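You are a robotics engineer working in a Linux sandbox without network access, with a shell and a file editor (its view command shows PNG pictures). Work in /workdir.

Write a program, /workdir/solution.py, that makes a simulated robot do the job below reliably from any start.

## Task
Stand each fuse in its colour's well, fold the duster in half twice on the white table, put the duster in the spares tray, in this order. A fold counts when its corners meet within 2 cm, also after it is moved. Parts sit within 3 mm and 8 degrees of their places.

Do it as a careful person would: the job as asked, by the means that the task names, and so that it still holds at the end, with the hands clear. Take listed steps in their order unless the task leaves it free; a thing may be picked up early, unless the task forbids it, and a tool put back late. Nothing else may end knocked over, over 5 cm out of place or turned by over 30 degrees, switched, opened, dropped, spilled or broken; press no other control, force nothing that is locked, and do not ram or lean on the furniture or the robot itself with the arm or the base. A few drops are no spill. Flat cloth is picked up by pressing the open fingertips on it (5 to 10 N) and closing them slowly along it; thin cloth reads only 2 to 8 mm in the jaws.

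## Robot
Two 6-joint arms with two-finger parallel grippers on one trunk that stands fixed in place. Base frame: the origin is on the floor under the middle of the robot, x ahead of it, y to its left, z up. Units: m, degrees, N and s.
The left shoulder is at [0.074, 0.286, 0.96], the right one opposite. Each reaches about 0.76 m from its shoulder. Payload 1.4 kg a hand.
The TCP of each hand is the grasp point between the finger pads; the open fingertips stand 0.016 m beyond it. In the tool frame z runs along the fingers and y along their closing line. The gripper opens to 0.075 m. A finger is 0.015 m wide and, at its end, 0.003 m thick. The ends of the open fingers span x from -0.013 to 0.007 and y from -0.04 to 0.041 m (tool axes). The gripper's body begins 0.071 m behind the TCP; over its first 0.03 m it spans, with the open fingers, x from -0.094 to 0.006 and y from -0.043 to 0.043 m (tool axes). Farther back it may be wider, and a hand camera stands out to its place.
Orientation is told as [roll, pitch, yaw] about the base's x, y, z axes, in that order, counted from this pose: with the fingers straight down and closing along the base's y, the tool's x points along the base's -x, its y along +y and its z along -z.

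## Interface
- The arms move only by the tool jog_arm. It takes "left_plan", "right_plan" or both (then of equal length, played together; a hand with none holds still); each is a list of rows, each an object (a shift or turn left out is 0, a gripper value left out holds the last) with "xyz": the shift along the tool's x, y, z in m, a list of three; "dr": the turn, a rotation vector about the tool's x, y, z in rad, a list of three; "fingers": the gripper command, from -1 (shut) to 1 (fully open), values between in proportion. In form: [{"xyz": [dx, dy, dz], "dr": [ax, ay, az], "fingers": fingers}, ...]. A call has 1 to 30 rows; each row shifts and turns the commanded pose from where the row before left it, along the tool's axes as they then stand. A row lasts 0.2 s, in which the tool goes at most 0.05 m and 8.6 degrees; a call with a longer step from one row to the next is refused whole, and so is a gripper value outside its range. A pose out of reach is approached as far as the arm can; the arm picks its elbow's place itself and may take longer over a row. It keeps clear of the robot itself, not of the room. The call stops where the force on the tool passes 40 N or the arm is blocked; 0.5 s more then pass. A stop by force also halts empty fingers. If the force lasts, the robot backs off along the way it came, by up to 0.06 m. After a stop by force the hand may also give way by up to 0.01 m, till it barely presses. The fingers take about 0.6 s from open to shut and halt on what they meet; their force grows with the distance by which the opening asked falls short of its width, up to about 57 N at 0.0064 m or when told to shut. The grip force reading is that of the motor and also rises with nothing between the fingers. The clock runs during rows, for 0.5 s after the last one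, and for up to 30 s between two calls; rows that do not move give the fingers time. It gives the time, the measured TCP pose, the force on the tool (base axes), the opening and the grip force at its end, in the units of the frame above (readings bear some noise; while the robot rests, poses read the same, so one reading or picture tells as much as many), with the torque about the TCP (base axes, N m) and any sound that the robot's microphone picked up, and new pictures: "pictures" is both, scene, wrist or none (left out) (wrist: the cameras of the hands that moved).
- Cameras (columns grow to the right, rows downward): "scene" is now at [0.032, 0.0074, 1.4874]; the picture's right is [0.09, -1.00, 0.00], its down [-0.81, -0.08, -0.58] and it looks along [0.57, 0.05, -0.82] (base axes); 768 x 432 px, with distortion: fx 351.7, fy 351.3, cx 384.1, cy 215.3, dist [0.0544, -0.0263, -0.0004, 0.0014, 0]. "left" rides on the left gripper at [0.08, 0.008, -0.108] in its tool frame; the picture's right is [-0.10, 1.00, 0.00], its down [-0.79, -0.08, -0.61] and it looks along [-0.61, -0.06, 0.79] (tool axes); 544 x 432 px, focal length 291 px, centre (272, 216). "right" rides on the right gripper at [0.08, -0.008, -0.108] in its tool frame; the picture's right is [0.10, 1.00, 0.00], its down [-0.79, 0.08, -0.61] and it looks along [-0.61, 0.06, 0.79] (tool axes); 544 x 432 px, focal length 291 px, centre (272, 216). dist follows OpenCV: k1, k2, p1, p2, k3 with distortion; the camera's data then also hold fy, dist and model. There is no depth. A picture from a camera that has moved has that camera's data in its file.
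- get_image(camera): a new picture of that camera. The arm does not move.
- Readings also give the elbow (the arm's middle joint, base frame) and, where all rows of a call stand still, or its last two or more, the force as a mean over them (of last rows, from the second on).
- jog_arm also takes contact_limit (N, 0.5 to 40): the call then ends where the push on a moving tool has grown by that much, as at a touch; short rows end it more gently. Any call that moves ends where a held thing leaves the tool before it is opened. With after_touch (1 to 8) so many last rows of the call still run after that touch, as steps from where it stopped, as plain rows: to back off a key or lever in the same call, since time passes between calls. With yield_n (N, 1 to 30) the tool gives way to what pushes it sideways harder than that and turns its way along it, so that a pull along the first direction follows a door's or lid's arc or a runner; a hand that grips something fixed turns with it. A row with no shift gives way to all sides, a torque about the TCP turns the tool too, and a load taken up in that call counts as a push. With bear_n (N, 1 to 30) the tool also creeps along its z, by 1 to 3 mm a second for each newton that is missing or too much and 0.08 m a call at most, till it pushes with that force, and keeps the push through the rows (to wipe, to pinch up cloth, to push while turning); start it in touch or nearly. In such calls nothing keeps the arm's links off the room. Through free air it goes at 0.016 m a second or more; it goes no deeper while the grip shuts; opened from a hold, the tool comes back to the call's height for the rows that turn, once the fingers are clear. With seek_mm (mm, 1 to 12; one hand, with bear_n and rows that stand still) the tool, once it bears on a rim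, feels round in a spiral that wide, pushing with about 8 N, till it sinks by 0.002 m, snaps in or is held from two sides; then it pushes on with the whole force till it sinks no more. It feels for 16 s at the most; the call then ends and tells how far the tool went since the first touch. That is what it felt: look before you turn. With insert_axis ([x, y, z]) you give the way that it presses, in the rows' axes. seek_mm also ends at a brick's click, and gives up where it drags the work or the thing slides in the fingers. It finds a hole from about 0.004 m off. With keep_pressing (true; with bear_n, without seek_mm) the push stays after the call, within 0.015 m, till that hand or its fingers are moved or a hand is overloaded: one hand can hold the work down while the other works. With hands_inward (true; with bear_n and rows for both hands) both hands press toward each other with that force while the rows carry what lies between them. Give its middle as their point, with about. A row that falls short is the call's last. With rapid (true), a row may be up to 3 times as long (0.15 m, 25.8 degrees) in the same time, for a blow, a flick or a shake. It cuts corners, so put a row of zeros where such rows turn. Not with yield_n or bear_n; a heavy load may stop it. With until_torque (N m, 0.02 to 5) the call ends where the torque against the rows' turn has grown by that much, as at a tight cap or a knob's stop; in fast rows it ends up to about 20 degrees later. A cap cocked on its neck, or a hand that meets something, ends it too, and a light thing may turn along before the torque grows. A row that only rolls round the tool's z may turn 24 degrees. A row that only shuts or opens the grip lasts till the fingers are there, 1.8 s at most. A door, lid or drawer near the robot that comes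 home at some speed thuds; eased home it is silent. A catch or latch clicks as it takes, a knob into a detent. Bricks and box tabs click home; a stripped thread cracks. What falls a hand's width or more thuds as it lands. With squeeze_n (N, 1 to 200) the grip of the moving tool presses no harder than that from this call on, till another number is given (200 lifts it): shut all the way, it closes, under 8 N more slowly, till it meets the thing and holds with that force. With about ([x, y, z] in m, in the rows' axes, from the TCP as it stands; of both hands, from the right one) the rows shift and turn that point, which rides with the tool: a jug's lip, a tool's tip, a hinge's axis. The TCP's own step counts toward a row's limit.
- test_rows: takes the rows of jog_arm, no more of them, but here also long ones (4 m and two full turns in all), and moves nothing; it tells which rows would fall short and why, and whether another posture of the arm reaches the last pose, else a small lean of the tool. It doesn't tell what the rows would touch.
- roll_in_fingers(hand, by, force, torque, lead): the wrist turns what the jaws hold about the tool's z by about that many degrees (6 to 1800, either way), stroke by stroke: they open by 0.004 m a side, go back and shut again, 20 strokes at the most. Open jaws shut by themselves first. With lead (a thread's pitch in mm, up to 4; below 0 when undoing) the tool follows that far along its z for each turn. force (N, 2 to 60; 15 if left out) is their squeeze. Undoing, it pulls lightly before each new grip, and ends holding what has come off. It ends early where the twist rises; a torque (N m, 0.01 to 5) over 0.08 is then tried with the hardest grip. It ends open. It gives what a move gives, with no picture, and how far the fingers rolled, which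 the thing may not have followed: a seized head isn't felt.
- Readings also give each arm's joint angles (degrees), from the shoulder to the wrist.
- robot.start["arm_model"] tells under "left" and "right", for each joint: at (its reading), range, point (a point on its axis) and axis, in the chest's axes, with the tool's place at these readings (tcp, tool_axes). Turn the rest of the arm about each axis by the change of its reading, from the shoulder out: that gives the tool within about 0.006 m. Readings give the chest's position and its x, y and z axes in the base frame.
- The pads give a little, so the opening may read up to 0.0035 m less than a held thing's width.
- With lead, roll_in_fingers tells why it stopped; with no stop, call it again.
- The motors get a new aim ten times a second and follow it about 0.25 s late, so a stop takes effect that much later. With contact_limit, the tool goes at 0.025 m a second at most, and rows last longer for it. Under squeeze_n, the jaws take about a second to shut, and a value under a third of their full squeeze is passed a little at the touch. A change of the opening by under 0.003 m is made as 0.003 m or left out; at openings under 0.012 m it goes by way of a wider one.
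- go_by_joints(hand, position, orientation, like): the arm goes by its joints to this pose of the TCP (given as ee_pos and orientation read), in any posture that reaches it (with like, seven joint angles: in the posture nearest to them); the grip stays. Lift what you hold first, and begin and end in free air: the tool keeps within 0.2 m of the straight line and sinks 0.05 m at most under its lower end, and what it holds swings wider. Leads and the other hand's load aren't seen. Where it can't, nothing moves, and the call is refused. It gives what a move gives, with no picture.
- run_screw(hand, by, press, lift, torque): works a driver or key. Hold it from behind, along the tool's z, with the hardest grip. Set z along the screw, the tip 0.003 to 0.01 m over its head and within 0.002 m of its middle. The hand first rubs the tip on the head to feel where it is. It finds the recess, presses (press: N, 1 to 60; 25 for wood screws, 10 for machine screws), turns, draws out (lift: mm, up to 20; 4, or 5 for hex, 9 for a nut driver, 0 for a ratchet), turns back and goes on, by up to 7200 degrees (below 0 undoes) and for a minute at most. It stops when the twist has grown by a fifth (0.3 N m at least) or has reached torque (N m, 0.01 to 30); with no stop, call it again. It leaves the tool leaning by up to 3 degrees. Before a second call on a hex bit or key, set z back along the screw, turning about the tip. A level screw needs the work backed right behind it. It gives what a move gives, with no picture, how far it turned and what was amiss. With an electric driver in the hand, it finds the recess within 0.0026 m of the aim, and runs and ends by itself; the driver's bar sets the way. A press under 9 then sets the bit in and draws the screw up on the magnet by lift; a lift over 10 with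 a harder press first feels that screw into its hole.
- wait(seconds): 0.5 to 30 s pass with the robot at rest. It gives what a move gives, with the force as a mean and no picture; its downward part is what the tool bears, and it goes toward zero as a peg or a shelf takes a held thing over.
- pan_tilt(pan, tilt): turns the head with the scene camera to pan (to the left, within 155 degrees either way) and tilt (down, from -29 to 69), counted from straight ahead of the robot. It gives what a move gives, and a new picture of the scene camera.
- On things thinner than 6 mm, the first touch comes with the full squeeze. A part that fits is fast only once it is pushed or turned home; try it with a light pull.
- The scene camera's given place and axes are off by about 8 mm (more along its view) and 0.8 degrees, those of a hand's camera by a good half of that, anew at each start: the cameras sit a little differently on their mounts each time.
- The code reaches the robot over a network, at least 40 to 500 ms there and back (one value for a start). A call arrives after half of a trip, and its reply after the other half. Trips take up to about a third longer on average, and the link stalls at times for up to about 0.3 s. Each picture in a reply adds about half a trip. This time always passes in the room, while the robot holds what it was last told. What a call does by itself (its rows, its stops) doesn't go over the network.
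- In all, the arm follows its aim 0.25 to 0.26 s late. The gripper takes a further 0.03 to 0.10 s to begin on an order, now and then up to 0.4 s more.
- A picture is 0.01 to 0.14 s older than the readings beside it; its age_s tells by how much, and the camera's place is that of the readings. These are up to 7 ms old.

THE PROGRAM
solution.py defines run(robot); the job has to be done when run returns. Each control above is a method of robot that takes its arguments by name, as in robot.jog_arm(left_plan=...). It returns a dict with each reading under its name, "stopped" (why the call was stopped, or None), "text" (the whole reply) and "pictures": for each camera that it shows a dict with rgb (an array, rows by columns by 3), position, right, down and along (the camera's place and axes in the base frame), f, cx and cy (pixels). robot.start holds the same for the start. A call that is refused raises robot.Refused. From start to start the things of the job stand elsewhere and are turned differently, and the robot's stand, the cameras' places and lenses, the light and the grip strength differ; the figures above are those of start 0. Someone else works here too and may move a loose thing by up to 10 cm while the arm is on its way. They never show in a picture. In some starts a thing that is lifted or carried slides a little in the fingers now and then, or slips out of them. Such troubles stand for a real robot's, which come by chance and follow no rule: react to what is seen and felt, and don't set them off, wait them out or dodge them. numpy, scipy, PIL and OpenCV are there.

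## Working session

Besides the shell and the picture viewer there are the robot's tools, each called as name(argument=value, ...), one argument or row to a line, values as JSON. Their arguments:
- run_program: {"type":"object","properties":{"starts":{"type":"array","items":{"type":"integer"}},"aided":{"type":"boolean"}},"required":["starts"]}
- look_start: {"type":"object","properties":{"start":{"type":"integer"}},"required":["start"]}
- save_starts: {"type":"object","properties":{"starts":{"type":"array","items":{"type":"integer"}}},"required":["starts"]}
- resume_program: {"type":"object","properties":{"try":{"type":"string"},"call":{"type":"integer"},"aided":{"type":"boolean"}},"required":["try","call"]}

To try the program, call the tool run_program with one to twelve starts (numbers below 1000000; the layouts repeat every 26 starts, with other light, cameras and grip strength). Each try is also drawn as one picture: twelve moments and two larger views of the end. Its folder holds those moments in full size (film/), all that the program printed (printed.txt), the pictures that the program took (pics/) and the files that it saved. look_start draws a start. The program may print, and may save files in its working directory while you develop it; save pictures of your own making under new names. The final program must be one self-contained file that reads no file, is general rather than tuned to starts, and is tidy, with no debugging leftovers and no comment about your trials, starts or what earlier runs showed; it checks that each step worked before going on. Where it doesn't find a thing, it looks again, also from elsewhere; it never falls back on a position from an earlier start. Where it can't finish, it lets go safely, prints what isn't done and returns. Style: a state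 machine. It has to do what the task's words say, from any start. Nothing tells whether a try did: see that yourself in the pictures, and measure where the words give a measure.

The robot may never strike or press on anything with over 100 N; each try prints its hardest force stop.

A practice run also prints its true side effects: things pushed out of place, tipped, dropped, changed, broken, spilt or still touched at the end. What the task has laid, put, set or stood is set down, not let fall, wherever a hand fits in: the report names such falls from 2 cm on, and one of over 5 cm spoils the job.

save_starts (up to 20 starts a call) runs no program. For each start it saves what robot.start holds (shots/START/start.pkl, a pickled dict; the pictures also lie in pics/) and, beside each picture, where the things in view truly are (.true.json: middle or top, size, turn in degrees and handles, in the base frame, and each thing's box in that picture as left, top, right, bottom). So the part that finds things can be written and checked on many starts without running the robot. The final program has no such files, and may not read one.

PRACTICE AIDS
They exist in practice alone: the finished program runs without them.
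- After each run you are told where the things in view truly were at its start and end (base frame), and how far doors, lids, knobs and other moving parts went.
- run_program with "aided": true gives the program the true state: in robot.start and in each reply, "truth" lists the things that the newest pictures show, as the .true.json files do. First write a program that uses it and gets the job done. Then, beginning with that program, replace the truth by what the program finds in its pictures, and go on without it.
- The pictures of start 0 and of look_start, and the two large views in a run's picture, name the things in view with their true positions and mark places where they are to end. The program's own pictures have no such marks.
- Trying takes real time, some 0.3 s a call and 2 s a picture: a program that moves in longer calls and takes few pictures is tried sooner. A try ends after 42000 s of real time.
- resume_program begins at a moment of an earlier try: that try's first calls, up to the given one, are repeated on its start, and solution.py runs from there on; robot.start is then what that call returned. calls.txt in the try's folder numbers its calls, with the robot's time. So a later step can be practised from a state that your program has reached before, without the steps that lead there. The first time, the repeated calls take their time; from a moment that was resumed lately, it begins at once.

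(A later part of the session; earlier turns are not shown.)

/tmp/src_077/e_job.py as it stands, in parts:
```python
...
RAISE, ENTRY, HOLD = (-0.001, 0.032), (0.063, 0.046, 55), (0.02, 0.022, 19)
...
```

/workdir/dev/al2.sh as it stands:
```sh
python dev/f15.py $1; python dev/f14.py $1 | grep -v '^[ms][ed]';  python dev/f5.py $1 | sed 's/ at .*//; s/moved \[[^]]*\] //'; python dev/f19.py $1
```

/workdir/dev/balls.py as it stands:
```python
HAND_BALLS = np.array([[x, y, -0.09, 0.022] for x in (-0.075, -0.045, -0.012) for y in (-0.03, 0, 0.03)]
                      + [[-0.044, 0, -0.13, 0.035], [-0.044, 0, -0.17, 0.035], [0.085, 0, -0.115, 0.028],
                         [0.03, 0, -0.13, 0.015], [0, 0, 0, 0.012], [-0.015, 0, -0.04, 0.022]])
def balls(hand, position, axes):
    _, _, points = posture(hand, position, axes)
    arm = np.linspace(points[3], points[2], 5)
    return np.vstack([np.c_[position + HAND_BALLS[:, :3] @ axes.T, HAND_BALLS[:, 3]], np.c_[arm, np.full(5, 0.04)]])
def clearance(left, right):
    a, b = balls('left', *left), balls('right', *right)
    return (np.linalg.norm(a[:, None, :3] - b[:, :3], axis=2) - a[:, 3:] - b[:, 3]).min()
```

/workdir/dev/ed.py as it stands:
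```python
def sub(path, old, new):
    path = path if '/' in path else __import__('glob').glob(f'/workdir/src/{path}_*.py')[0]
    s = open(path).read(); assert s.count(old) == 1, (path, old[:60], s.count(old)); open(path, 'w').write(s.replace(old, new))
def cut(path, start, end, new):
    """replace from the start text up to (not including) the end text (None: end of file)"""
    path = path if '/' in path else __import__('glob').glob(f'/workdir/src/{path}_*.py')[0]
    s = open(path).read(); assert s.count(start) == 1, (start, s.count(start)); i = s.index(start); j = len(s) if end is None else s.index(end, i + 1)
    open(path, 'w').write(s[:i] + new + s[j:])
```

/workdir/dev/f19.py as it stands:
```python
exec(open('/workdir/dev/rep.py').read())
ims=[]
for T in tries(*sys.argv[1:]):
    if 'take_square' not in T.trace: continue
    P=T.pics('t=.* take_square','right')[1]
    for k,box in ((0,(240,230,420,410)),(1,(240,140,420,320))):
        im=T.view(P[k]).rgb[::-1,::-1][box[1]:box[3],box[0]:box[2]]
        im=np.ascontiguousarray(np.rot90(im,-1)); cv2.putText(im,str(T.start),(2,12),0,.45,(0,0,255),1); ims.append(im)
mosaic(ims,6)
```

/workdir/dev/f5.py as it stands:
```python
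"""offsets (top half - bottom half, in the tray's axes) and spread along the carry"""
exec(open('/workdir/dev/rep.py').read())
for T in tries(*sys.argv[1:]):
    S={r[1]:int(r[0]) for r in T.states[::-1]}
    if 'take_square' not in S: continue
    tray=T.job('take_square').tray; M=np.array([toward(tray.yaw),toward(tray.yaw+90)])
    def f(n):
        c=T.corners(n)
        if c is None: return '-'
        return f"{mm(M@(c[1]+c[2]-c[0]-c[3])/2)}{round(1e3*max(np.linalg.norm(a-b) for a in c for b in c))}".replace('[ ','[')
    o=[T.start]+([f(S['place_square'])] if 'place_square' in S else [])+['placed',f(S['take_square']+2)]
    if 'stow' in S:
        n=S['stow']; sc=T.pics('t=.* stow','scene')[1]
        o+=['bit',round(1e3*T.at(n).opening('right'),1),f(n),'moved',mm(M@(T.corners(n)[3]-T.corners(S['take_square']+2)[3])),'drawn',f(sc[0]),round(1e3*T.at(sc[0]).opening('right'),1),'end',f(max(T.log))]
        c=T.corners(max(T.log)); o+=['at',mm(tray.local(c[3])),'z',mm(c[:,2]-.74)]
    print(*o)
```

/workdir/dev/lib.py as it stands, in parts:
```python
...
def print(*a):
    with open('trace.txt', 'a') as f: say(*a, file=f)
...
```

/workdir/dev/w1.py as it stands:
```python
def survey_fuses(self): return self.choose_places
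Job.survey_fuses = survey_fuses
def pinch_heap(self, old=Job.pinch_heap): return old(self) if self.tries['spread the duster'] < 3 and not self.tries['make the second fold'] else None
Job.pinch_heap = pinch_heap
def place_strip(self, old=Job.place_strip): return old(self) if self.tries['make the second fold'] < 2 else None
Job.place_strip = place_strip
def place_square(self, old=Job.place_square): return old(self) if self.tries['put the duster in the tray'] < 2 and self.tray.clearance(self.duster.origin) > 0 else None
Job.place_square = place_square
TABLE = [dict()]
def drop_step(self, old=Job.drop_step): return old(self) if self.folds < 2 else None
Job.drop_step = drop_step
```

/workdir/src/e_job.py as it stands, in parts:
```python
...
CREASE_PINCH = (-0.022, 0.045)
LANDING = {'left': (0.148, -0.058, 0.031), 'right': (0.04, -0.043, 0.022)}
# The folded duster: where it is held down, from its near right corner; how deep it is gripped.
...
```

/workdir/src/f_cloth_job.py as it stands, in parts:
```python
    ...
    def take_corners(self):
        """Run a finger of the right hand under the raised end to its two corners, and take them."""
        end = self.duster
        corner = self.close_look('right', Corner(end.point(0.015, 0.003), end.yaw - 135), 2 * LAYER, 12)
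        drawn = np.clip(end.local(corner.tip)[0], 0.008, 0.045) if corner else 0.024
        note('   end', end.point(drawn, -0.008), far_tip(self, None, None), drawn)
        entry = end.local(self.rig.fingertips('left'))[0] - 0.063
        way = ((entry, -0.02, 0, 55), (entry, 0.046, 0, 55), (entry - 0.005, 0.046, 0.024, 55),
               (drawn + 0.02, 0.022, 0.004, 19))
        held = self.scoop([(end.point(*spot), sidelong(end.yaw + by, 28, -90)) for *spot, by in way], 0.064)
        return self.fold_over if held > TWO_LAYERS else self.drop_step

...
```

```bash
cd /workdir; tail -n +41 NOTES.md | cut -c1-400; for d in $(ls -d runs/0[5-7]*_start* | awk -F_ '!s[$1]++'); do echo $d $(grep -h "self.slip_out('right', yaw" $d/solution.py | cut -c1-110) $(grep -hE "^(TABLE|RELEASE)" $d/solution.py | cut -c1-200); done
```

```text
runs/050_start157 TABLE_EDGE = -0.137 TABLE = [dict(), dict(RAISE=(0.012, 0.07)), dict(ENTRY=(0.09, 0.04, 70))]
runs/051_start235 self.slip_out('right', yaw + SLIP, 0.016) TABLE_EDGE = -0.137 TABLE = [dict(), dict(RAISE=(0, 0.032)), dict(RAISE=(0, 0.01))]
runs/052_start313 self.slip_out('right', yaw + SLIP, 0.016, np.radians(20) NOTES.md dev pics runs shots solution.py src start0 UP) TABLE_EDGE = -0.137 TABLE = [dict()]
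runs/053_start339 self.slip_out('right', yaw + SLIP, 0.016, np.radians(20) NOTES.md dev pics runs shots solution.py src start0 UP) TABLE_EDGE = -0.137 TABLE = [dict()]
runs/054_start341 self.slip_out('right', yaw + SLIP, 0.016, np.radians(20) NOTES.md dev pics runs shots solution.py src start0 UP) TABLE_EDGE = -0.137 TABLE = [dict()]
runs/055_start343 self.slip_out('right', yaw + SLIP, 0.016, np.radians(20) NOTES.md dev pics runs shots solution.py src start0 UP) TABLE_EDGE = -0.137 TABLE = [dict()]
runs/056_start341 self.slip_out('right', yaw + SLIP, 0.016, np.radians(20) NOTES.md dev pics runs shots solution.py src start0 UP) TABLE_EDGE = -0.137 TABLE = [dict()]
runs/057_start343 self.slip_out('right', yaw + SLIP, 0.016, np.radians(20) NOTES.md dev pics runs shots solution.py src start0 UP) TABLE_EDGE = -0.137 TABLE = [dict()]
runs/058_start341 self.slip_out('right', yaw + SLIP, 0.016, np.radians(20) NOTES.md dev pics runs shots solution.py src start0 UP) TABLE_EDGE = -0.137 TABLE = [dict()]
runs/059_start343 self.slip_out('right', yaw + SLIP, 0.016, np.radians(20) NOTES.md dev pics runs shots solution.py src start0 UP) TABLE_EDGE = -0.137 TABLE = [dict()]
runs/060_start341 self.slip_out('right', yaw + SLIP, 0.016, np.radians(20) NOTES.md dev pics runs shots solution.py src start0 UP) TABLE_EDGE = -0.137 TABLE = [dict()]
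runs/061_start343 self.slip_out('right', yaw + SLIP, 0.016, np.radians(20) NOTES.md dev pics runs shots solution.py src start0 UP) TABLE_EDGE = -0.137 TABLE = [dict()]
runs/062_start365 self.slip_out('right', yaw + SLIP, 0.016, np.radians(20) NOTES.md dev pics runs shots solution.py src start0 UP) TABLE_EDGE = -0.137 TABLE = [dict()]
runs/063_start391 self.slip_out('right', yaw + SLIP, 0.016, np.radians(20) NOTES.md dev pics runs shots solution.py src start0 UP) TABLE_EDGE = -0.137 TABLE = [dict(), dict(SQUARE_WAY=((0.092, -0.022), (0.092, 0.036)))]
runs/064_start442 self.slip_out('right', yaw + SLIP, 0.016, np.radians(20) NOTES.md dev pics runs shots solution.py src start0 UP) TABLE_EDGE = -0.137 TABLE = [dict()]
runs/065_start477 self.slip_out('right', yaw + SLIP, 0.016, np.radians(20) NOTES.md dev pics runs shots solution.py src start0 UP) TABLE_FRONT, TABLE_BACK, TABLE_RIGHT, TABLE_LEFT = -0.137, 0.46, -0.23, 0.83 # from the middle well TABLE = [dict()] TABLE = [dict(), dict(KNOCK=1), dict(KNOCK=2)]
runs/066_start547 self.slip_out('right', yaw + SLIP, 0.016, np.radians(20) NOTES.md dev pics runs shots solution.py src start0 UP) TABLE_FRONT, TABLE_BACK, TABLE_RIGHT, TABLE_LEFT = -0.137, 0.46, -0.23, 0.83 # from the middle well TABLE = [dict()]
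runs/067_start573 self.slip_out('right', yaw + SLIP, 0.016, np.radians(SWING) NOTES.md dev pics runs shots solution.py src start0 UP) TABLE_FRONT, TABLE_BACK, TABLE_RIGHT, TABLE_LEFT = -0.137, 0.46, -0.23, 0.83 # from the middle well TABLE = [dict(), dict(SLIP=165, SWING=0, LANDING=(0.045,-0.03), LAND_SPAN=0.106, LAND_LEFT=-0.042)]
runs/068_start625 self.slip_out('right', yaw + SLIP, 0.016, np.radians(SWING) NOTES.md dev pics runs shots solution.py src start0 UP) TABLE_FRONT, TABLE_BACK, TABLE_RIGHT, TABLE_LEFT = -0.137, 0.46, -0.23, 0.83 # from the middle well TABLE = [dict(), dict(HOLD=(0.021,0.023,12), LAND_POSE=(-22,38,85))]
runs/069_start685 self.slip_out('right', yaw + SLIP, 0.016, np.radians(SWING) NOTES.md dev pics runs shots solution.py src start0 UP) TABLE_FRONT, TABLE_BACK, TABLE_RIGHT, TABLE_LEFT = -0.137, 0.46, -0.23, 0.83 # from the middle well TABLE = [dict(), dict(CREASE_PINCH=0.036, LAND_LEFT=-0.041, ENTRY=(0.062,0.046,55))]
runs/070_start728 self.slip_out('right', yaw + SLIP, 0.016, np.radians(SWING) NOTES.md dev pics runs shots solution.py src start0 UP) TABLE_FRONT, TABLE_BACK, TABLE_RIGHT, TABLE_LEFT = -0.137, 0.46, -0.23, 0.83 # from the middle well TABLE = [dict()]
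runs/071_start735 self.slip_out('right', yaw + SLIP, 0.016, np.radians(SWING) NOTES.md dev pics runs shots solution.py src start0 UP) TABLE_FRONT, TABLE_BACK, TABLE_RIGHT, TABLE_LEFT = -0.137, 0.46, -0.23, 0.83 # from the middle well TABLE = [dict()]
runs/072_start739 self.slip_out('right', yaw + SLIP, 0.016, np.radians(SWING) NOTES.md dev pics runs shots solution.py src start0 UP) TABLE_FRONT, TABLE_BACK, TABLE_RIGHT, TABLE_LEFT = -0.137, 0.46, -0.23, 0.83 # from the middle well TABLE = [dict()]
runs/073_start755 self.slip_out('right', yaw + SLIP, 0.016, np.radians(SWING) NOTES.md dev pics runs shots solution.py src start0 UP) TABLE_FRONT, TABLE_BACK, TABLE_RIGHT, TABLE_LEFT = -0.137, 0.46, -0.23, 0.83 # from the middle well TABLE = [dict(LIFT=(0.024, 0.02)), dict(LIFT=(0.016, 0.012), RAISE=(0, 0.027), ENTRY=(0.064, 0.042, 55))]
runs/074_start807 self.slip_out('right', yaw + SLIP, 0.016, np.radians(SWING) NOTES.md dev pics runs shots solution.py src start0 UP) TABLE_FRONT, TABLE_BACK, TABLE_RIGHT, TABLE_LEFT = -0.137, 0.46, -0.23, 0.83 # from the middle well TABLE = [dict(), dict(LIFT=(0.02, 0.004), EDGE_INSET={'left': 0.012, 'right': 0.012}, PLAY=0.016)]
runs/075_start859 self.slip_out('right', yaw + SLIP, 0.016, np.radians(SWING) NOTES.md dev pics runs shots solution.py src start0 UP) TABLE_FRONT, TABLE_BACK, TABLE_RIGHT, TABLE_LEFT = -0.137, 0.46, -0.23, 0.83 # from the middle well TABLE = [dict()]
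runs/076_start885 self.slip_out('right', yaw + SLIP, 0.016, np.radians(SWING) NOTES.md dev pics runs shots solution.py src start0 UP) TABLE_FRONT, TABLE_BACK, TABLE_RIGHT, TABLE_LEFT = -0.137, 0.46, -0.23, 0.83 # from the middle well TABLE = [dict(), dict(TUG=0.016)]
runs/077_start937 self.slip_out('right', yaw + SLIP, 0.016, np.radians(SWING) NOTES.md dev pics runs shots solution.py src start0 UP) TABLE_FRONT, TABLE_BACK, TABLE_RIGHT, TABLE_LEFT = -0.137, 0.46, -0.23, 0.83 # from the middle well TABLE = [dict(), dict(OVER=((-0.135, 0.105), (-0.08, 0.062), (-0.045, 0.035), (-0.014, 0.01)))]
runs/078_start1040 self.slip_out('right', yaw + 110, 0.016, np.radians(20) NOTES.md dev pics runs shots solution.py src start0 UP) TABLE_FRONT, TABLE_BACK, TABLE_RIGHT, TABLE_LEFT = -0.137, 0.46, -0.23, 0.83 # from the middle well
```

```bash
cd /workdir; cp -r src /tmp/src_081; PYTHONPATH=dev python - <<'E'
from ed import *
sub('e', "{'left': (0.148, -0.058, 0.031), 'right': (0.04, -0.043, 0.022)}", "{'left': (0.15, -0.057, 0.031), 'right': (0.042, -0.043, 0.022)}\nHOLD, RELEASE = 0.02, (110, 0.016)")
sub('f', "(drawn + 0.02, 0.022, 0.004, 19)", "(drawn + HOLD, 0.022, 0.004, 19)")
sub('f', "yaw + 110, 0.016, np", "yaw + RELEASE[0], RELEASE[1], np")
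s=open('dev/w1.py').read()
s=s.replace("TABLE = [dict()]","TABLE = [dict(HOLD=.027), dict(HOLD=.027, RELEASE=(110, .032), LANDING={'left': (0.15, -0.057, 0.031), 'right': (0.044, -0.043, 0.026)})]")
open('dev/w1.py','w').write(s)
E
python dev/build.py extra=w1; V=1 python dev/mock.py 3 c | tail -2; python -c "
for b in (46,47): print(b%2,[b*26+l for l in (1,3,4,5,6,8,9,11,12,14,18,19)])"
```

```text
2059 lines
Not done: stand the fuses in their wells
time 7.423191547393799
0 [1197, 1199, 1200, 1201, 1202, 1204, 1205, 1207, 1208, 1210, 1214, 1215]
1 [1223, 1225, 1226, 1227, 1228, 1230, 1231, 1233, 1234, 1236, 1240, 1241]
```

run_program(
  starts=[1197,1200,1202,1207,1210,1225,1227,1230,1231,1233,1234,1240],
  aided=true,
)

```text
start 1197: the program ran to its end; ended at 328 s after 173 calls; force stops 0; side effects: none; picture: runs/082_start1197/film.png
truly, at the start (base frame, m): green spare fuse middle [0.306, -0.33, 0.769], turned -76.0 degrees; red spare fuse middle [0.301, -0.127, 0.769], turned -52.0 degrees; blue spare fuse middle [0.342, -0.467, 0.769], turned -68.0 degrees; yellow spare fuse middle [0.304, -0.233, 0.769], turned -93.0 degrees; white spare fuse middle [0.323, -0.42, 0.769], turned -92.0 degrees; duster middle [0.469, 0.184, 0.762], its own corners [[0.407, 0.269, 0.741], [0.392, 0.139, 0.768], [0.453, 0.082, 0.741], [0.573, 0.306, 0.741]], 29% lying open; white table top [0.533, -0.021, 0.74], turned -81.0 degrees; spares tray top [0.574, -0.318, 0.744], turned -81.0 degrees; spares tray middle [0.544, -0.323, 0.755], turned -81.0 degrees
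truly, at the end (base frame, m): green spare fuse middle [0.306, -0.33, 0.769], turned -76.0 degrees; red spare fuse middle [0.301, -0.127, 0.769], turned -52.0 degrees; blue spare fuse middle [0.342, -0.467, 0.769], turned -68.0 degrees; yellow spare fuse middle [0.304, -0.233, 0.769], turned -93.0 degrees; white spare fuse middle [0.323, -0.42, 0.769], turned -92.0 degrees; duster middle [0.569, -0.33, 0.749], its own corners [[0.492, -0.233, 0.75], [0.493, -0.235, 0.751], [0.491, -0.238, 0.758], [0.495, -0.234, 0.748]], 25% lying open; white table top [0.533, -0.021, 0.74], turned -81.0 degrees; spares tray top [0.574, -0.318, 0.744], turned -81.0 degrees; spares tray middle [0.544, -0.323, 0.755], turned -81.0 degrees
Not done: stand the fuses in their wells

start 1200: the program ran to its end; ended at 331 s after 173 calls; force stops 0; side effects: none; picture: runs/082_start1200/film.png
truly, at the start (base frame, m): green spare fuse middle [0.323, -0.283, 0.769], turned -110.0 degrees; red spare fuse middle [0.284, -0.19, 0.769], turned -66.0 degrees; blue spare fuse middle [0.373, -0.461, 0.769], turned -56.0 degrees; yellow spare fuse middle [0.292, -0.111, 0.769], turned -104.0 degrees; white spare fuse middle [0.33, -0.337, 0.769], turned -80.0 degrees; duster middle [0.428, 0.215, 0.762], its own corners [[0.36, 0.296, 0.741], [0.353, 0.166, 0.768], [0.418, 0.112, 0.741], [0.524, 0.343, 0.741]], 29% lying open; white table top [0.504, 0.014, 0.74], turned -78.0 degrees; spares tray top [0.563, -0.28, 0.744], turned -78.0 degrees; spares tray middle [0.532, -0.286, 0.755], turned -78.0 degrees
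truly, at the end (base frame, m): green spare fuse middle [0.323, -0.283, 0.769], turned -110.0 degrees; red spare fuse middle [0.284, -0.19, 0.769], turned -66.0 degrees; blue spare fuse middle [0.373, -0.461, 0.769], turned -56.0 degrees; yellow spare fuse middle [0.292, -0.111, 0.769], turned -104.0 degrees; white spare fuse middle [0.33, -0.337, 0.769], turned -80.0 degrees; duster middle [0.563, -0.297, 0.749], its own corners [[0.478, -0.21, 0.747], [0.474, -0.214, 0.747], [0.468, -0.218, 0.754], [0.478, -0.211, 0.745]], 27% lying open; white table top [0.504, 0.014, 0.74], turned -78.0 degrees; spares tray top [0.563, -0.28, 0.744], turned -78.0 degrees; spares tray middle [0.532, -0.286, 0.755], turned -78.0 degrees
Not done: stand the fuses in their wells

start 1202: the program ran to its end; ended at 333 s after 184 calls; force stops 0; side effects: none; picture: runs/082_start1202/film.png
truly, at the start (base frame, m): green spare fuse middle [0.244, -0.33, 0.769], turned -75.0 degrees; red spare fuse middle [0.279, -0.18, 0.769], turned -113.0 degrees; blue spare fuse middle [0.249, -0.452, 0.769], turned -67.0 degrees; yellow spare fuse middle [0.251, -0.22, 0.769], turned -80.0 degrees; white spare fuse middle [0.25, -0.405, 0.769], turned -85.0 degrees; duster middle [0.451, 0.155, 0.762], its own corners [[0.396, 0.244, 0.741], [0.37, 0.117, 0.768], [0.426, 0.054, 0.741], [0.565, 0.267, 0.741]], 29% lying open; white table top [0.497, -0.055, 0.74], turned -86.0 degrees; spares tray top [0.511, -0.355, 0.744], turned -86.0 degrees; spares tray middle [0.48, -0.357, 0.755], turned -86.0 degrees
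truly, at the end (base frame, m): green spare fuse middle [0.244, -0.33, 0.769], turned -75.0 degrees; red spare fuse middle [0.279, -0.18, 0.769], turned -113.0 degrees; blue spare fuse middle [0.249, -0.452, 0.769], turned -67.0 degrees; yellow spare fuse middle [0.251, -0.22, 0.769], turned -80.0 degrees; white spare fuse middle [0.25, -0.405, 0.769], turned -85.0 degrees; duster middle [0.444, 0.271, 0.743], its own corners [[0.306, 0.416, 0.746], [0.414, 0.066, 0.744], [0.415, 0.076, 0.741], [0.326, 0.433, 0.741]], 50% lying open; white table top [0.497, -0.055, 0.74], turned -86.0 degrees; spares tray top [0.511, -0.355, 0.744], turned -86.0 degrees; spares tray middle [0.48, -0.357, 0.755], turned -86.0 degrees
Not done: stand the fuses in their wells; fold the duster twice; put the duster in the tray

start 1207: the program ran to its end; ended at 353 s after 207 calls; force stops 0; side effects: none; picture: runs/082_start1207/film.png
truly, at the start (base frame, m): green spare fuse middle [0.34, -0.308, 0.769], turned -90.0 degrees; red spare fuse middle [0.375, -0.114, 0.769], turned -90.0 degrees; blue spare fuse middle [0.396, -0.472, 0.769], turned -76.0 degrees; yellow spare fuse middle [0.33, -0.229, 0.769], turned -88.0 degrees; white spare fuse middle [0.348, -0.383, 0.769], turned -77.0 degrees; duster middle [0.446, 0.207, 0.762], its own corners [[0.376, 0.285, 0.741], [0.373, 0.155, 0.768], [0.44, 0.104, 0.741], [0.538, 0.338, 0.741]], 29% lying open; white table top [0.529, 0.009, 0.74], turned -76.0 degrees; spares tray top [0.597, -0.283, 0.744], turned -76.0 degrees; spares tray middle [0.567, -0.291, 0.755], turned -76.0 degrees
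truly, at the end (base frame, m): green spare fuse middle [0.34, -0.308, 0.769], turned -90.0 degrees; red spare fuse middle [0.375, -0.114, 0.769], turned -90.0 degrees; blue spare fuse middle [0.396, -0.472, 0.769], turned -76.0 degrees; yellow spare fuse middle [0.33, -0.229, 0.769], turned -88.0 degrees; white spare fuse middle [0.348, -0.383, 0.769], turned -77.0 degrees; duster middle [0.592, -0.307, 0.749], its own corners [[0.524, -0.208, 0.747], [0.51, -0.215, 0.745], [0.511, -0.218, 0.747], [0.525, -0.207, 0.745]], 26% lying open; white table top [0.529, 0.009, 0.74], turned -76.0 degrees; spares tray top [0.597, -0.283, 0.744], turned -76.0 degrees; spares tray middle [0.567, -0.291, 0.755], turned -76.0 degrees
Not done: stand the fuses in their wells

start 1210: the program ran to its end; ended at 329 s after 181 calls; force stops 0; side effects: none; picture: runs/082_start1210/film.png
truly, at the start (base frame, m): green spare fuse middle [0.334, -0.312, 0.769], turned -83.0 degrees; red spare fuse middle [0.346, -0.11, 0.769], turned -68.0 degrees; blue spare fuse middle [0.347, -0.473, 0.769], turned -62.0 degrees; yellow spare fuse middle [0.302, -0.183, 0.769], turned -58.0 degrees; white spare fuse middle [0.328, -0.248, 0.769], turned -64.0 degrees; duster middle [0.449, 0.201, 0.762], its own corners [[0.383, 0.283, 0.741], [0.373, 0.154, 0.768], [0.437, 0.098, 0.741], [0.548, 0.327, 0.741]], 29% lying open; white table top [0.521, -0.001, 0.74], turned -79.0 degrees; spares tray top [0.574, -0.296, 0.744], turned -79.0 degrees; spares tray middle [0.543, -0.302, 0.755], turned -79.0 degrees
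truly, at the end (base frame, m): green spare fuse middle [0.334, -0.312, 0.769], turned -83.0 degrees; red spare fuse middle [0.346, -0.11, 0.769], turned -68.0 degrees; blue spare fuse middle [0.347, -0.473, 0.769], turned -62.0 degrees; yellow spare fuse middle [0.302, -0.183, 0.769], turned -58.0 degrees; white spare fuse middle [0.328, -0.248, 0.769], turned -64.0 degrees; duster middle [0.569, -0.308, 0.749], its own corners [[0.48, -0.224, 0.747], [0.479, -0.227, 0.747], [0.478, -0.23, 0.755], [0.483, -0.224, 0.745]], 25% lying open; white table top [0.521, -0.001, 0.74], turned -79.0 degrees; spares tray top [0.574, -0.296, 0.744], turned -79.0 degrees; spares tray middle [0.543, -0.302, 0.755], turned -79.0 degrees
Not done: stand the fuses in their wells

start 1225: the program ran to its end; ended at 345 s after 173 calls; force stops 0; side effects: none; picture: runs/082_start1225/film.png
truly, at the start (base frame, m): green spare fuse middle [0.298, -0.284, 0.769], turned -94.0 degrees; red spare fuse middle [0.269, -0.168, 0.769], turned -86.0 degrees; blue spare fuse middle [0.311, -0.423, 0.769], turned -100.0 degrees; yellow spare fuse middle [0.285, -0.218, 0.769], turned -92.0 degrees; white spare fuse middle [0.3, -0.333, 0.769], turned -75.0 degrees; duster middle [0.479, 0.199, 0.762], its own corners [[0.423, 0.288, 0.741], [0.398, 0.16, 0.768], [0.455, 0.098, 0.741], [0.592, 0.312, 0.741]], 29% lying open; white table top [0.527, -0.01, 0.74], turned -86.0 degrees; spares tray top [0.545, -0.31, 0.744], turned -86.0 degrees; spares tray middle [0.514, -0.312, 0.755], turned -86.0 degrees
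truly, at the end (base frame, m): green spare fuse middle [0.298, -0.284, 0.769], turned -94.0 degrees; red spare fuse middle [0.269, -0.168, 0.769], turned -86.0 degrees; blue spare fuse middle [0.311, -0.423, 0.769], turned -100.0 degrees; yellow spare fuse middle [0.285, -0.218, 0.769], turned -92.0 degrees; white spare fuse middle [0.3, -0.333, 0.769], turned -75.0 degrees; duster middle [0.543, -0.314, 0.748], its own corners [[0.445, -0.237, 0.748], [0.455, -0.232, 0.748], [0.454, -0.235, 0.75], [0.446, -0.238, 0.747]], 26% lying open; white table top [0.527, -0.01, 0.74], turned -86.0 degrees; spares tray top [0.545, -0.31, 0.744], turned -86.0 degrees; spares tray middle [0.514, -0.312, 0.755], turned -86.0 degrees
Not done: stand the fuses in their wells

start 1227: the program ran to its end; ended at 425 s after 218 calls; force stops 0; side effects: none; picture: runs/082_start1227/film.png
truly, at the start (base frame, m): green spare fuse middle [0.278, -0.343, 0.769], turned -86.0 degrees; red spare fuse middle [0.401, -0.155, 0.769], turned -119.0 degrees; blue spare fuse middle [0.302, -0.462, 0.769], turned -82.0 degrees; yellow spare fuse middle [0.286, -0.249, 0.769], turned -69.0 degrees; white spare fuse middle [0.277, -0.414, 0.769], turned -82.0 degrees; duster middle [0.454, 0.16, 0.762], its own corners [[0.396, 0.248, 0.741], [0.374, 0.119, 0.768], [0.433, 0.059, 0.741], [0.563, 0.277, 0.741]], 29% lying open; white table top [0.508, -0.047, 0.74], turned -84.0 degrees; spares tray top [0.534, -0.346, 0.744], turned -84.0 degrees; spares tray middle [0.504, -0.349, 0.755], turned -84.0 degrees
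truly, at the end (base frame, m): green spare fuse middle [0.278, -0.343, 0.769], turned -86.0 degrees; red spare fuse middle [0.401, -0.155, 0.769], turned -119.0 degrees; blue spare fuse middle [0.302, -0.462, 0.769], turned -82.0 degrees; yellow spare fuse middle [0.286, -0.249, 0.769], turned -69.0 degrees; white spare fuse middle [0.277, -0.414, 0.769], turned -82.0 degrees; duster middle [0.53, -0.362, 0.751], its own corners [[0.426, -0.279, 0.745], [0.449, -0.276, 0.748], [0.448, -0.298, 0.751], [0.447, -0.261, 0.745]], 27% lying open; white table top [0.508, -0.047, 0.74], turned -84.0 degrees; spares tray top [0.534, -0.346, 0.744], turned -84.0 degrees; spares tray middle [0.504, -0.349, 0.755], turned -84.0 degrees
Not done: stand the fuses in their wells

start 1230: the program ran to its end; ended at 302 s after 178 calls; force stops 0; side effects: none; picture: runs/082_start1230/film.png
truly, at the start (base frame, m): green spare fuse middle [0.317, -0.218, 0.769], turned -60.0 degrees; red spare fuse middle [0.285, -0.092, 0.769], turned -85.0 degrees; blue spare fuse middle [0.364, -0.336, 0.769], turned -61.0 degrees; yellow spare fuse middle [0.292, -0.139, 0.769], turned -83.0 degrees; white spare fuse middle [0.337, -0.283, 0.769], turned -91.0 degrees; duster middle [0.402, 0.316, 0.762], its own corners [[0.329, 0.391, 0.741], [0.331, 0.261, 0.768], [0.4, 0.212, 0.741], [0.488, 0.45, 0.741]], 29% lying open; white table top [0.493, 0.121, 0.74], turned -74.0 degrees; spares tray top [0.575, -0.167, 0.744], turned -74.0 degrees; spares tray middle [0.545, -0.176, 0.755], turned -74.0 degrees
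truly, at the end (base frame, m): green spare fuse middle [0.317, -0.218, 0.769], turned -60.0 degrees; red spare fuse middle [0.285, -0.092, 0.769], turned -85.0 degrees; blue spare fuse middle [0.364, -0.336, 0.769], turned -61.0 degrees; yellow spare fuse middle [0.292, -0.139, 0.769], turned -83.0 degrees; white spare fuse middle [0.337, -0.283, 0.769], turned -91.0 degrees; duster middle [0.568, -0.181, 0.749], its own corners [[0.476, -0.102, 0.75], [0.461, -0.113, 0.745], [0.462, -0.115, 0.749], [0.475, -0.108, 0.745]], 26% lying open; white table top [0.493, 0.121, 0.74], turned -74.0 degrees; spares tray top [0.575, -0.167, 0.744], turned -74.0 degrees; spares tray middle [0.545, -0.176, 0.755], turned -74.0 degrees
Not done: stand the fuses in their wells

start 1231: the program ran to its end; ended at 19 s after 20 calls; force stops 0; side effects: none; picture: runs/082_start1231/film.png
truly, at the start (base frame, m): green spare fuse middle [0.271, -0.331, 0.769], turned -81.0 degrees; red spare fuse middle [0.283, -0.128, 0.769], turned -116.0 degrees; blue spare fuse middle [0.303, -0.453, 0.769], turned -103.0 degrees; yellow spare fuse middle [0.26, -0.198, 0.769], turned -113.0 degrees; white spare fuse middle [0.3, -0.408, 0.769], turned -74.0 degrees; duster middle [0.437, 0.182, 0.762], its own corners [[0.376, 0.267, 0.741], [0.359, 0.138, 0.768], [0.42, 0.08, 0.741], [0.542, 0.303, 0.741]], 29% lying open; white table top [0.5, -0.024, 0.74], turned -82.0 degrees; spares tray top [0.538, -0.321, 0.744], turned -82.0 degrees; spares tray middle [0.507, -0.326, 0.755], turned -82.0 degrees
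truly, at the end (base frame, m): green spare fuse middle [0.271, -0.331, 0.769], turned -81.0 degrees; red spare fuse middle [0.283, -0.128, 0.769], turned -116.0 degrees; blue spare fuse middle [0.303, -0.453, 0.769], turned -103.0 degrees; yellow spare fuse middle [0.26, -0.198, 0.769], turned -113.0 degrees; white spare fuse middle [0.3, -0.408, 0.769], turned -74.0 degrees; duster middle [0.437, 0.182, 0.762], its own corners [[0.376, 0.267, 0.741], [0.359, 0.138, 0.768], [0.42, 0.08, 0.741], [0.542, 0.303, 0.741]], 29% lying open; white table top [0.5, -0.024, 0.74], turned -82.0 degrees; spares tray top [0.538, -0.321, 0.744], turned -82.0 degrees; spares tray middle [0.507, -0.326, 0.755], turned -82.0 degrees
Stopped: could not find the tray
Not done: stand the fuses in their wells; fold the duster twice; put the duster in the tray

start 1233: the program ran to its end; ended at 321 s after 177 calls; force stops 0; side effects: none; picture: runs/082_start1233/film.png
truly, at the start (base frame, m): green spare fuse middle [0.34, -0.308, 0.769], turned -90.0 degrees; red spare fuse middle [0.375, -0.114, 0.769], turned -90.0 degrees; blue spare fuse middle [0.396, -0.472, 0.769], turned -76.0 degrees; yellow spare fuse middle [0.33, -0.229, 0.769], turned -88.0 degrees; white spare fuse middle [0.348, -0.383, 0.769], turned -77.0 degrees; duster middle [0.446, 0.207, 0.762], its own corners [[0.376, 0.285, 0.741], [0.373, 0.155, 0.768], [0.44, 0.104, 0.741], [0.538, 0.338, 0.741]], 29% lying open; white table top [0.529, 0.009, 0.74], turned -76.0 degrees; spares tray top [0.597, -0.283, 0.744], turned -76.0 degrees; spares tray middle [0.567, -0.291, 0.755], turned -76.0 degrees
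truly, at the end (base frame, m): green spare fuse middle [0.34, -0.308, 0.769], turned -90.0 degrees; red spare fuse middle [0.375, -0.114, 0.769], turned -90.0 degrees; blue spare fuse middle [0.396, -0.472, 0.769], turned -76.0 degrees; yellow spare fuse middle [0.33, -0.229, 0.769], turned -88.0 degrees; white spare fuse middle [0.348, -0.383, 0.769], turned -77.0 degrees; duster middle [0.597, -0.302, 0.749], its own corners [[0.524, -0.203, 0.747], [0.512, -0.21, 0.745], [0.514, -0.212, 0.748], [0.525, -0.203, 0.745]], 26% lying open; white table top [0.529, 0.009, 0.74], turned -76.0 degrees; spares tray top [0.597, -0.283, 0.744], turned -76.0 degrees; spares tray middle [0.567, -0.291, 0.755], turned -76.0 degrees
Not done: stand the fuses in their wells

start 1234: the program ran to its end; ended at 315 s after 181 calls; force stops 0; side effects: none; picture: runs/082_start1234/film.png
truly, at the start (base frame, m): green spare fuse middle [0.278, -0.248, 0.769], turned -93.0 degrees; red spare fuse middle [0.289, -0.133, 0.769], turned -97.0 degrees; blue spare fuse middle [0.327, -0.425, 0.769], turned -71.0 degrees; yellow spare fuse middle [0.294, -0.201, 0.769], turned -89.0 degrees; white spare fuse middle [0.289, -0.311, 0.769], turned -88.0 degrees; duster middle [0.431, 0.251, 0.762], its own corners [[0.367, 0.334, 0.741], [0.355, 0.205, 0.768], [0.417, 0.148, 0.741], [0.533, 0.374, 0.741]], 29% lying open; white table top [0.499, 0.047, 0.74], turned -80.0 degrees; spares tray top [0.545, -0.249, 0.744], turned -80.0 degrees; spares tray middle [0.514, -0.254, 0.755], turned -80.0 degrees
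truly, at the end (base frame, m): green spare fuse middle [0.278, -0.248, 0.769], turned -93.0 degrees; red spare fuse middle [0.289, -0.133, 0.769], turned -97.0 degrees; blue spare fuse middle [0.327, -0.425, 0.769], turned -71.0 degrees; yellow spare fuse middle [0.294, -0.201, 0.769], turned -89.0 degrees; white spare fuse middle [0.289, -0.311, 0.769], turned -88.0 degrees; duster middle [0.54, -0.255, 0.749], its own corners [[0.445, -0.176, 0.746], [0.439, -0.184, 0.747], [0.44, -0.184, 0.756], [0.444, -0.182, 0.745]], 26% lying open; white table top [0.499, 0.047, 0.74], turned -80.0 degrees; spares tray top [0.545, -0.249, 0.744], turned -80.0 degrees; spares tray middle [0.514, -0.254, 0.755], turned -80.0 degrees
Not done: stand the fuses in their wells

start 1240: the program ran to its end; ended at 311 s after 175 calls; force stops 0; side effects: none; picture: runs/082_start1240/film.png
truly, at the start (base frame, m): green spare fuse middle [0.299, -0.283, 0.769], turned -80.0 degrees; red spare fuse middle [0.252, -0.119, 0.769], turned -88.0 degrees; blue spare fuse middle [0.326, -0.393, 0.769], turned -78.0 degrees; yellow spare fuse middle [0.278, -0.201, 0.769], turned -99.0 degrees; white spare fuse middle [0.311, -0.342, 0.769], turned -83.0 degrees; duster middle [0.422, 0.238, 0.762], its own corners [[0.356, 0.319, 0.741], [0.347, 0.189, 0.768], [0.411, 0.135, 0.741], [0.52, 0.364, 0.741]], 29% lying open; white table top [0.496, 0.036, 0.74], turned -79.0 degrees; spares tray top [0.551, -0.259, 0.744], turned -79.0 degrees; spares tray middle [0.521, -0.265, 0.755], turned -79.0 degrees
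truly, at the end (base frame, m): green spare fuse middle [0.299, -0.283, 0.769], turned -80.0 degrees; red spare fuse middle [0.252, -0.119, 0.769], turned -88.0 degrees; blue spare fuse middle [0.326, -0.393, 0.769], turned -78.0 degrees; yellow spare fuse middle [0.278, -0.201, 0.769], turned -99.0 degrees; white spare fuse middle [0.311, -0.342, 0.769], turned -83.0 degrees; duster middle [0.551, -0.27, 0.749], its own corners [[0.451, -0.199, 0.747], [0.458, -0.192, 0.747], [0.452, -0.196, 0.755], [0.453, -0.201, 0.745]], 26% lying open; white table top [0.496, 0.036, 0.74], turned -79.0 degrees; spares tray top [0.551, -0.259, 0.744], turned -79.0 degrees; spares tray middle [0.521, -0.265, 0.755], turned -79.0 degrees
Not done: stand the fuses in their wells
```

```bash
cd /workdir; R=$(ls runs | tail -1 | cut -c1-3); echo $R; sh dev/al2.sh $R;  python dev/f22.py $R
```

```text
082
 0-3        | 1-2     |start k| widths L M R| close above| L tip-c3   | c0-tip      | R tip-c2    | c1-tip     | span top
-22 -13   5 |   6  -4 | 1202 1 | 194 195 188 | 171 183 |  10 -13  22 |  19   1  18 |  17  15  22 |   4  -5  10 | 347 19
 -5   4  12 |   7   5 | 1197 0 | 191 191 191 | 158 191 |  33 -16  12 |   5  13  16 |  26  19  28 |   1  -1  15 | 337 23
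 -3   2   7 |   5   5 | 1210 0 | 188 189 188 | 176 186 |  12  -7  22 |  24   5  20 |  15  20  25 |  14  -3  12 | 342 11
 -3   6   7 |   9   4 | 1233 0 | 187 185 188 | 177 182 |  28 -31  13 |  13  23  21 |  12  14  16 |  13   6  21 | 331 13
 -2  -8   5 |  -2  -8 | 1227 3 | 175 196 195 | 176 175 |  16  -9  25 |  12   0  -1 |  12  -1  24 |   8  -2   7 | 362 24
 -2   8   9 |  11   1 | 1240 0 | 188 187 191 | 174 185 |   6 -10  19 |  27  11  18 |  14  10  29 |   9  -4   3 | 347 16
 -1   2   9 |   4   4 | 1207 2 | 186 187 188 | 181 188 |  44 -31  13 |  10  20  23 |  15   6  19 |  11   8  18 | 339 11
 -1   5   9 |  11   2 | 1200 0 | 188 189 191 | 181 187 |  25 -21  20 |   9  12  17 |  16  10  28 |   5  -2   5 | 342 16
  7  10   5 |   2   5 | 1234 0 | 186 185 187 | 176 181 |  17 -14  21 |  24   8  21 |   2   8  26 |  17   1   9 | 346 13
 15 -15  19 |   3   5 | 1225 0 | 186 188 188 | 125 186 |  36 -19   6 |  -7   3  26 |  19  15  25 |   2  -1   8 | 333 35
 23   8  10 |   2   7 | 1230 0 | 191 190 192 | 175 185 |  37 -11  24 |   0  -2   2 |  19   9  24 |   1  -2  11 | 349 19
start c | bot-stack | tip-bot    | inset  | top-tip | slid   | fin    | 0-3    | 1-2    | z spread
 1210 0 |   3 -11 |  30 -30  21 |  26  13 | -32  26 |  -4   0 |   2  -5 |  -4   3 |   1  -1 |  6  9
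 1197 0 |  -7 -12 |  43 -27  13 |  38  19 | -51  29 |  -9   5 |   2  -4 |  -4   4 |   0   0 | 15 11
 1225 0 |  -3 -21 |  45 -24  10 |  34  17 | -46  28 |  -9   6 |   9  -1 |  -2   0 |   2  -1 | 10 11
 1233 0 |  14  -3 |  31 -40  21 |  36  19 | -57  60 | -17  28 | -10  -8 |  -3   3 |  -2   3 |  5 14
 1234 0 |  10 -13 |  27 -24  27 |  31  12 | -51  44 | -21  25 |  -3  -5 |   3   9 |  -1   1 | 13 14
 1207 0 |   7   1 |  33 -49  14 |  40  36 | -55  55 | -12  17 | -10 -10 |  -2   0 |  -1   1 |  4 16
 1240 0 |  -2 -11 |  37 -29  32 |  19  17 | -34  23 |  -1   1 |   5  -7 |  -3   4 |   7  -6 | 14 16
 1230 0 |  -5 -12 |  43 -31  26 |  47  17 | -87  54 | -29  27 | -14  -4 |   3   9 |  -2  -3 |  5 20
 1200 0 |  -1  -5 |  41 -32  25 |  34  21 | -65  36 | -14  21 | -10 -17 |  -2   3 |   7  -1 |  4 22
 1227 0 | -11 -22 |  44 -18  27 |  33  -4 | -40  12 |  -2  -2 |   6  -5 | -17 -20 |  -4  12 | 21 29
1197 [2 -4]11 placed [1 -4]9 bit 6.5 [1 -4]9 drawn [-1 -4]11 6.3 end [-2 -3]11
1200 [-11 -17]22 placed [-10 -17]22 bit 3.8 [-10 -16]22 drawn [-8 -5]16 3.8 end [-8 -4]15
1207 [-10 -11]16 placed [-10 -11]16 bit 3.6 [-10 -11]15 drawn [-15  -9]20 3.6 end [-16  -6]18
1210 [2 -5]9 placed [1 -5]8 bit 7.4 [1 -5]8 drawn [-3 -6]13 7.0 end [-4 -4]13
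1225 [9 0]11 placed [11  3]13 bit 7.0 [11  3]13 drawn [9 4]11 6.9 end [9 4]11
1227 [6 -5]29 placed [5 -5]28 bit 3.5 [5 -4]27 drawn [10 -16]35 3.5 end [10 -18]37
1230 [-15  -4]20 placed [-15  -3]21 bit 6.5 [-15  -3]21 drawn [-16  -5]20 6.5 end [-16  -5]19
1233 [-10  -8]14 placed [-10  -9]14 bit 7.0 [-10  -8]14 drawn [-13  -6]15 3.6 end [-13  -5]15
1234 [-3 -5]14 placed [-3 -4]14 bit 3.5 [-3 -4]13 drawn [-5 -5]14 3.4 end [-6 -4]14
1240 [4 -7]16 placed [4 -3]14 bit 3.7 [5 1]14 drawn [4 4]12 3.7 end [4 5]11
1202 IndexError('list index out of range')
1227 TypeError("unsupported operand type(s) for -: 'NoneType' and 'float'")
1231 IndexError('list index out of range')
      table end land far span ahead slit near z drawn jaw d03
1230 -14 -16 9 41 96 33 53 50 33 20 6 3
1207 -10 -16 10 44 100 39 58 45 24 29 6 -2
1233 -10 -13 10 45 99 43 49 48 29 22 6 -3
1200 -10 -8 16 37 102 40 59 49 26 29 4 -2
1234 -3 -6 12 41 103 31 51 48 29 22 7 3
1210 2 -4 15 48 105 35 49 46 23 20 4 -4
1197 2 -2 13 41 103 41 56 46 24 20 6 -4
1240 5 4 26 32 110 52 46 48 27 20 4 -3
1225 9 10 21 28 104 42 47 53 29 23 5 -2
{'table': 0.95, 'end': 1.0, 'land': 0.85, 'far': -0.74, 'span': 0.8, 'ahead': 0.48, 'slit': -0.6, 'near': 0.36, 'z': -0.15, 'drawn': -0.31, 'jaw': -0.53, 'd03': -0.31}
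[7.6 8.1 5.4 6.  3.7 0.  4.5 2.3 2.9 0.  1.1 2.8]
```

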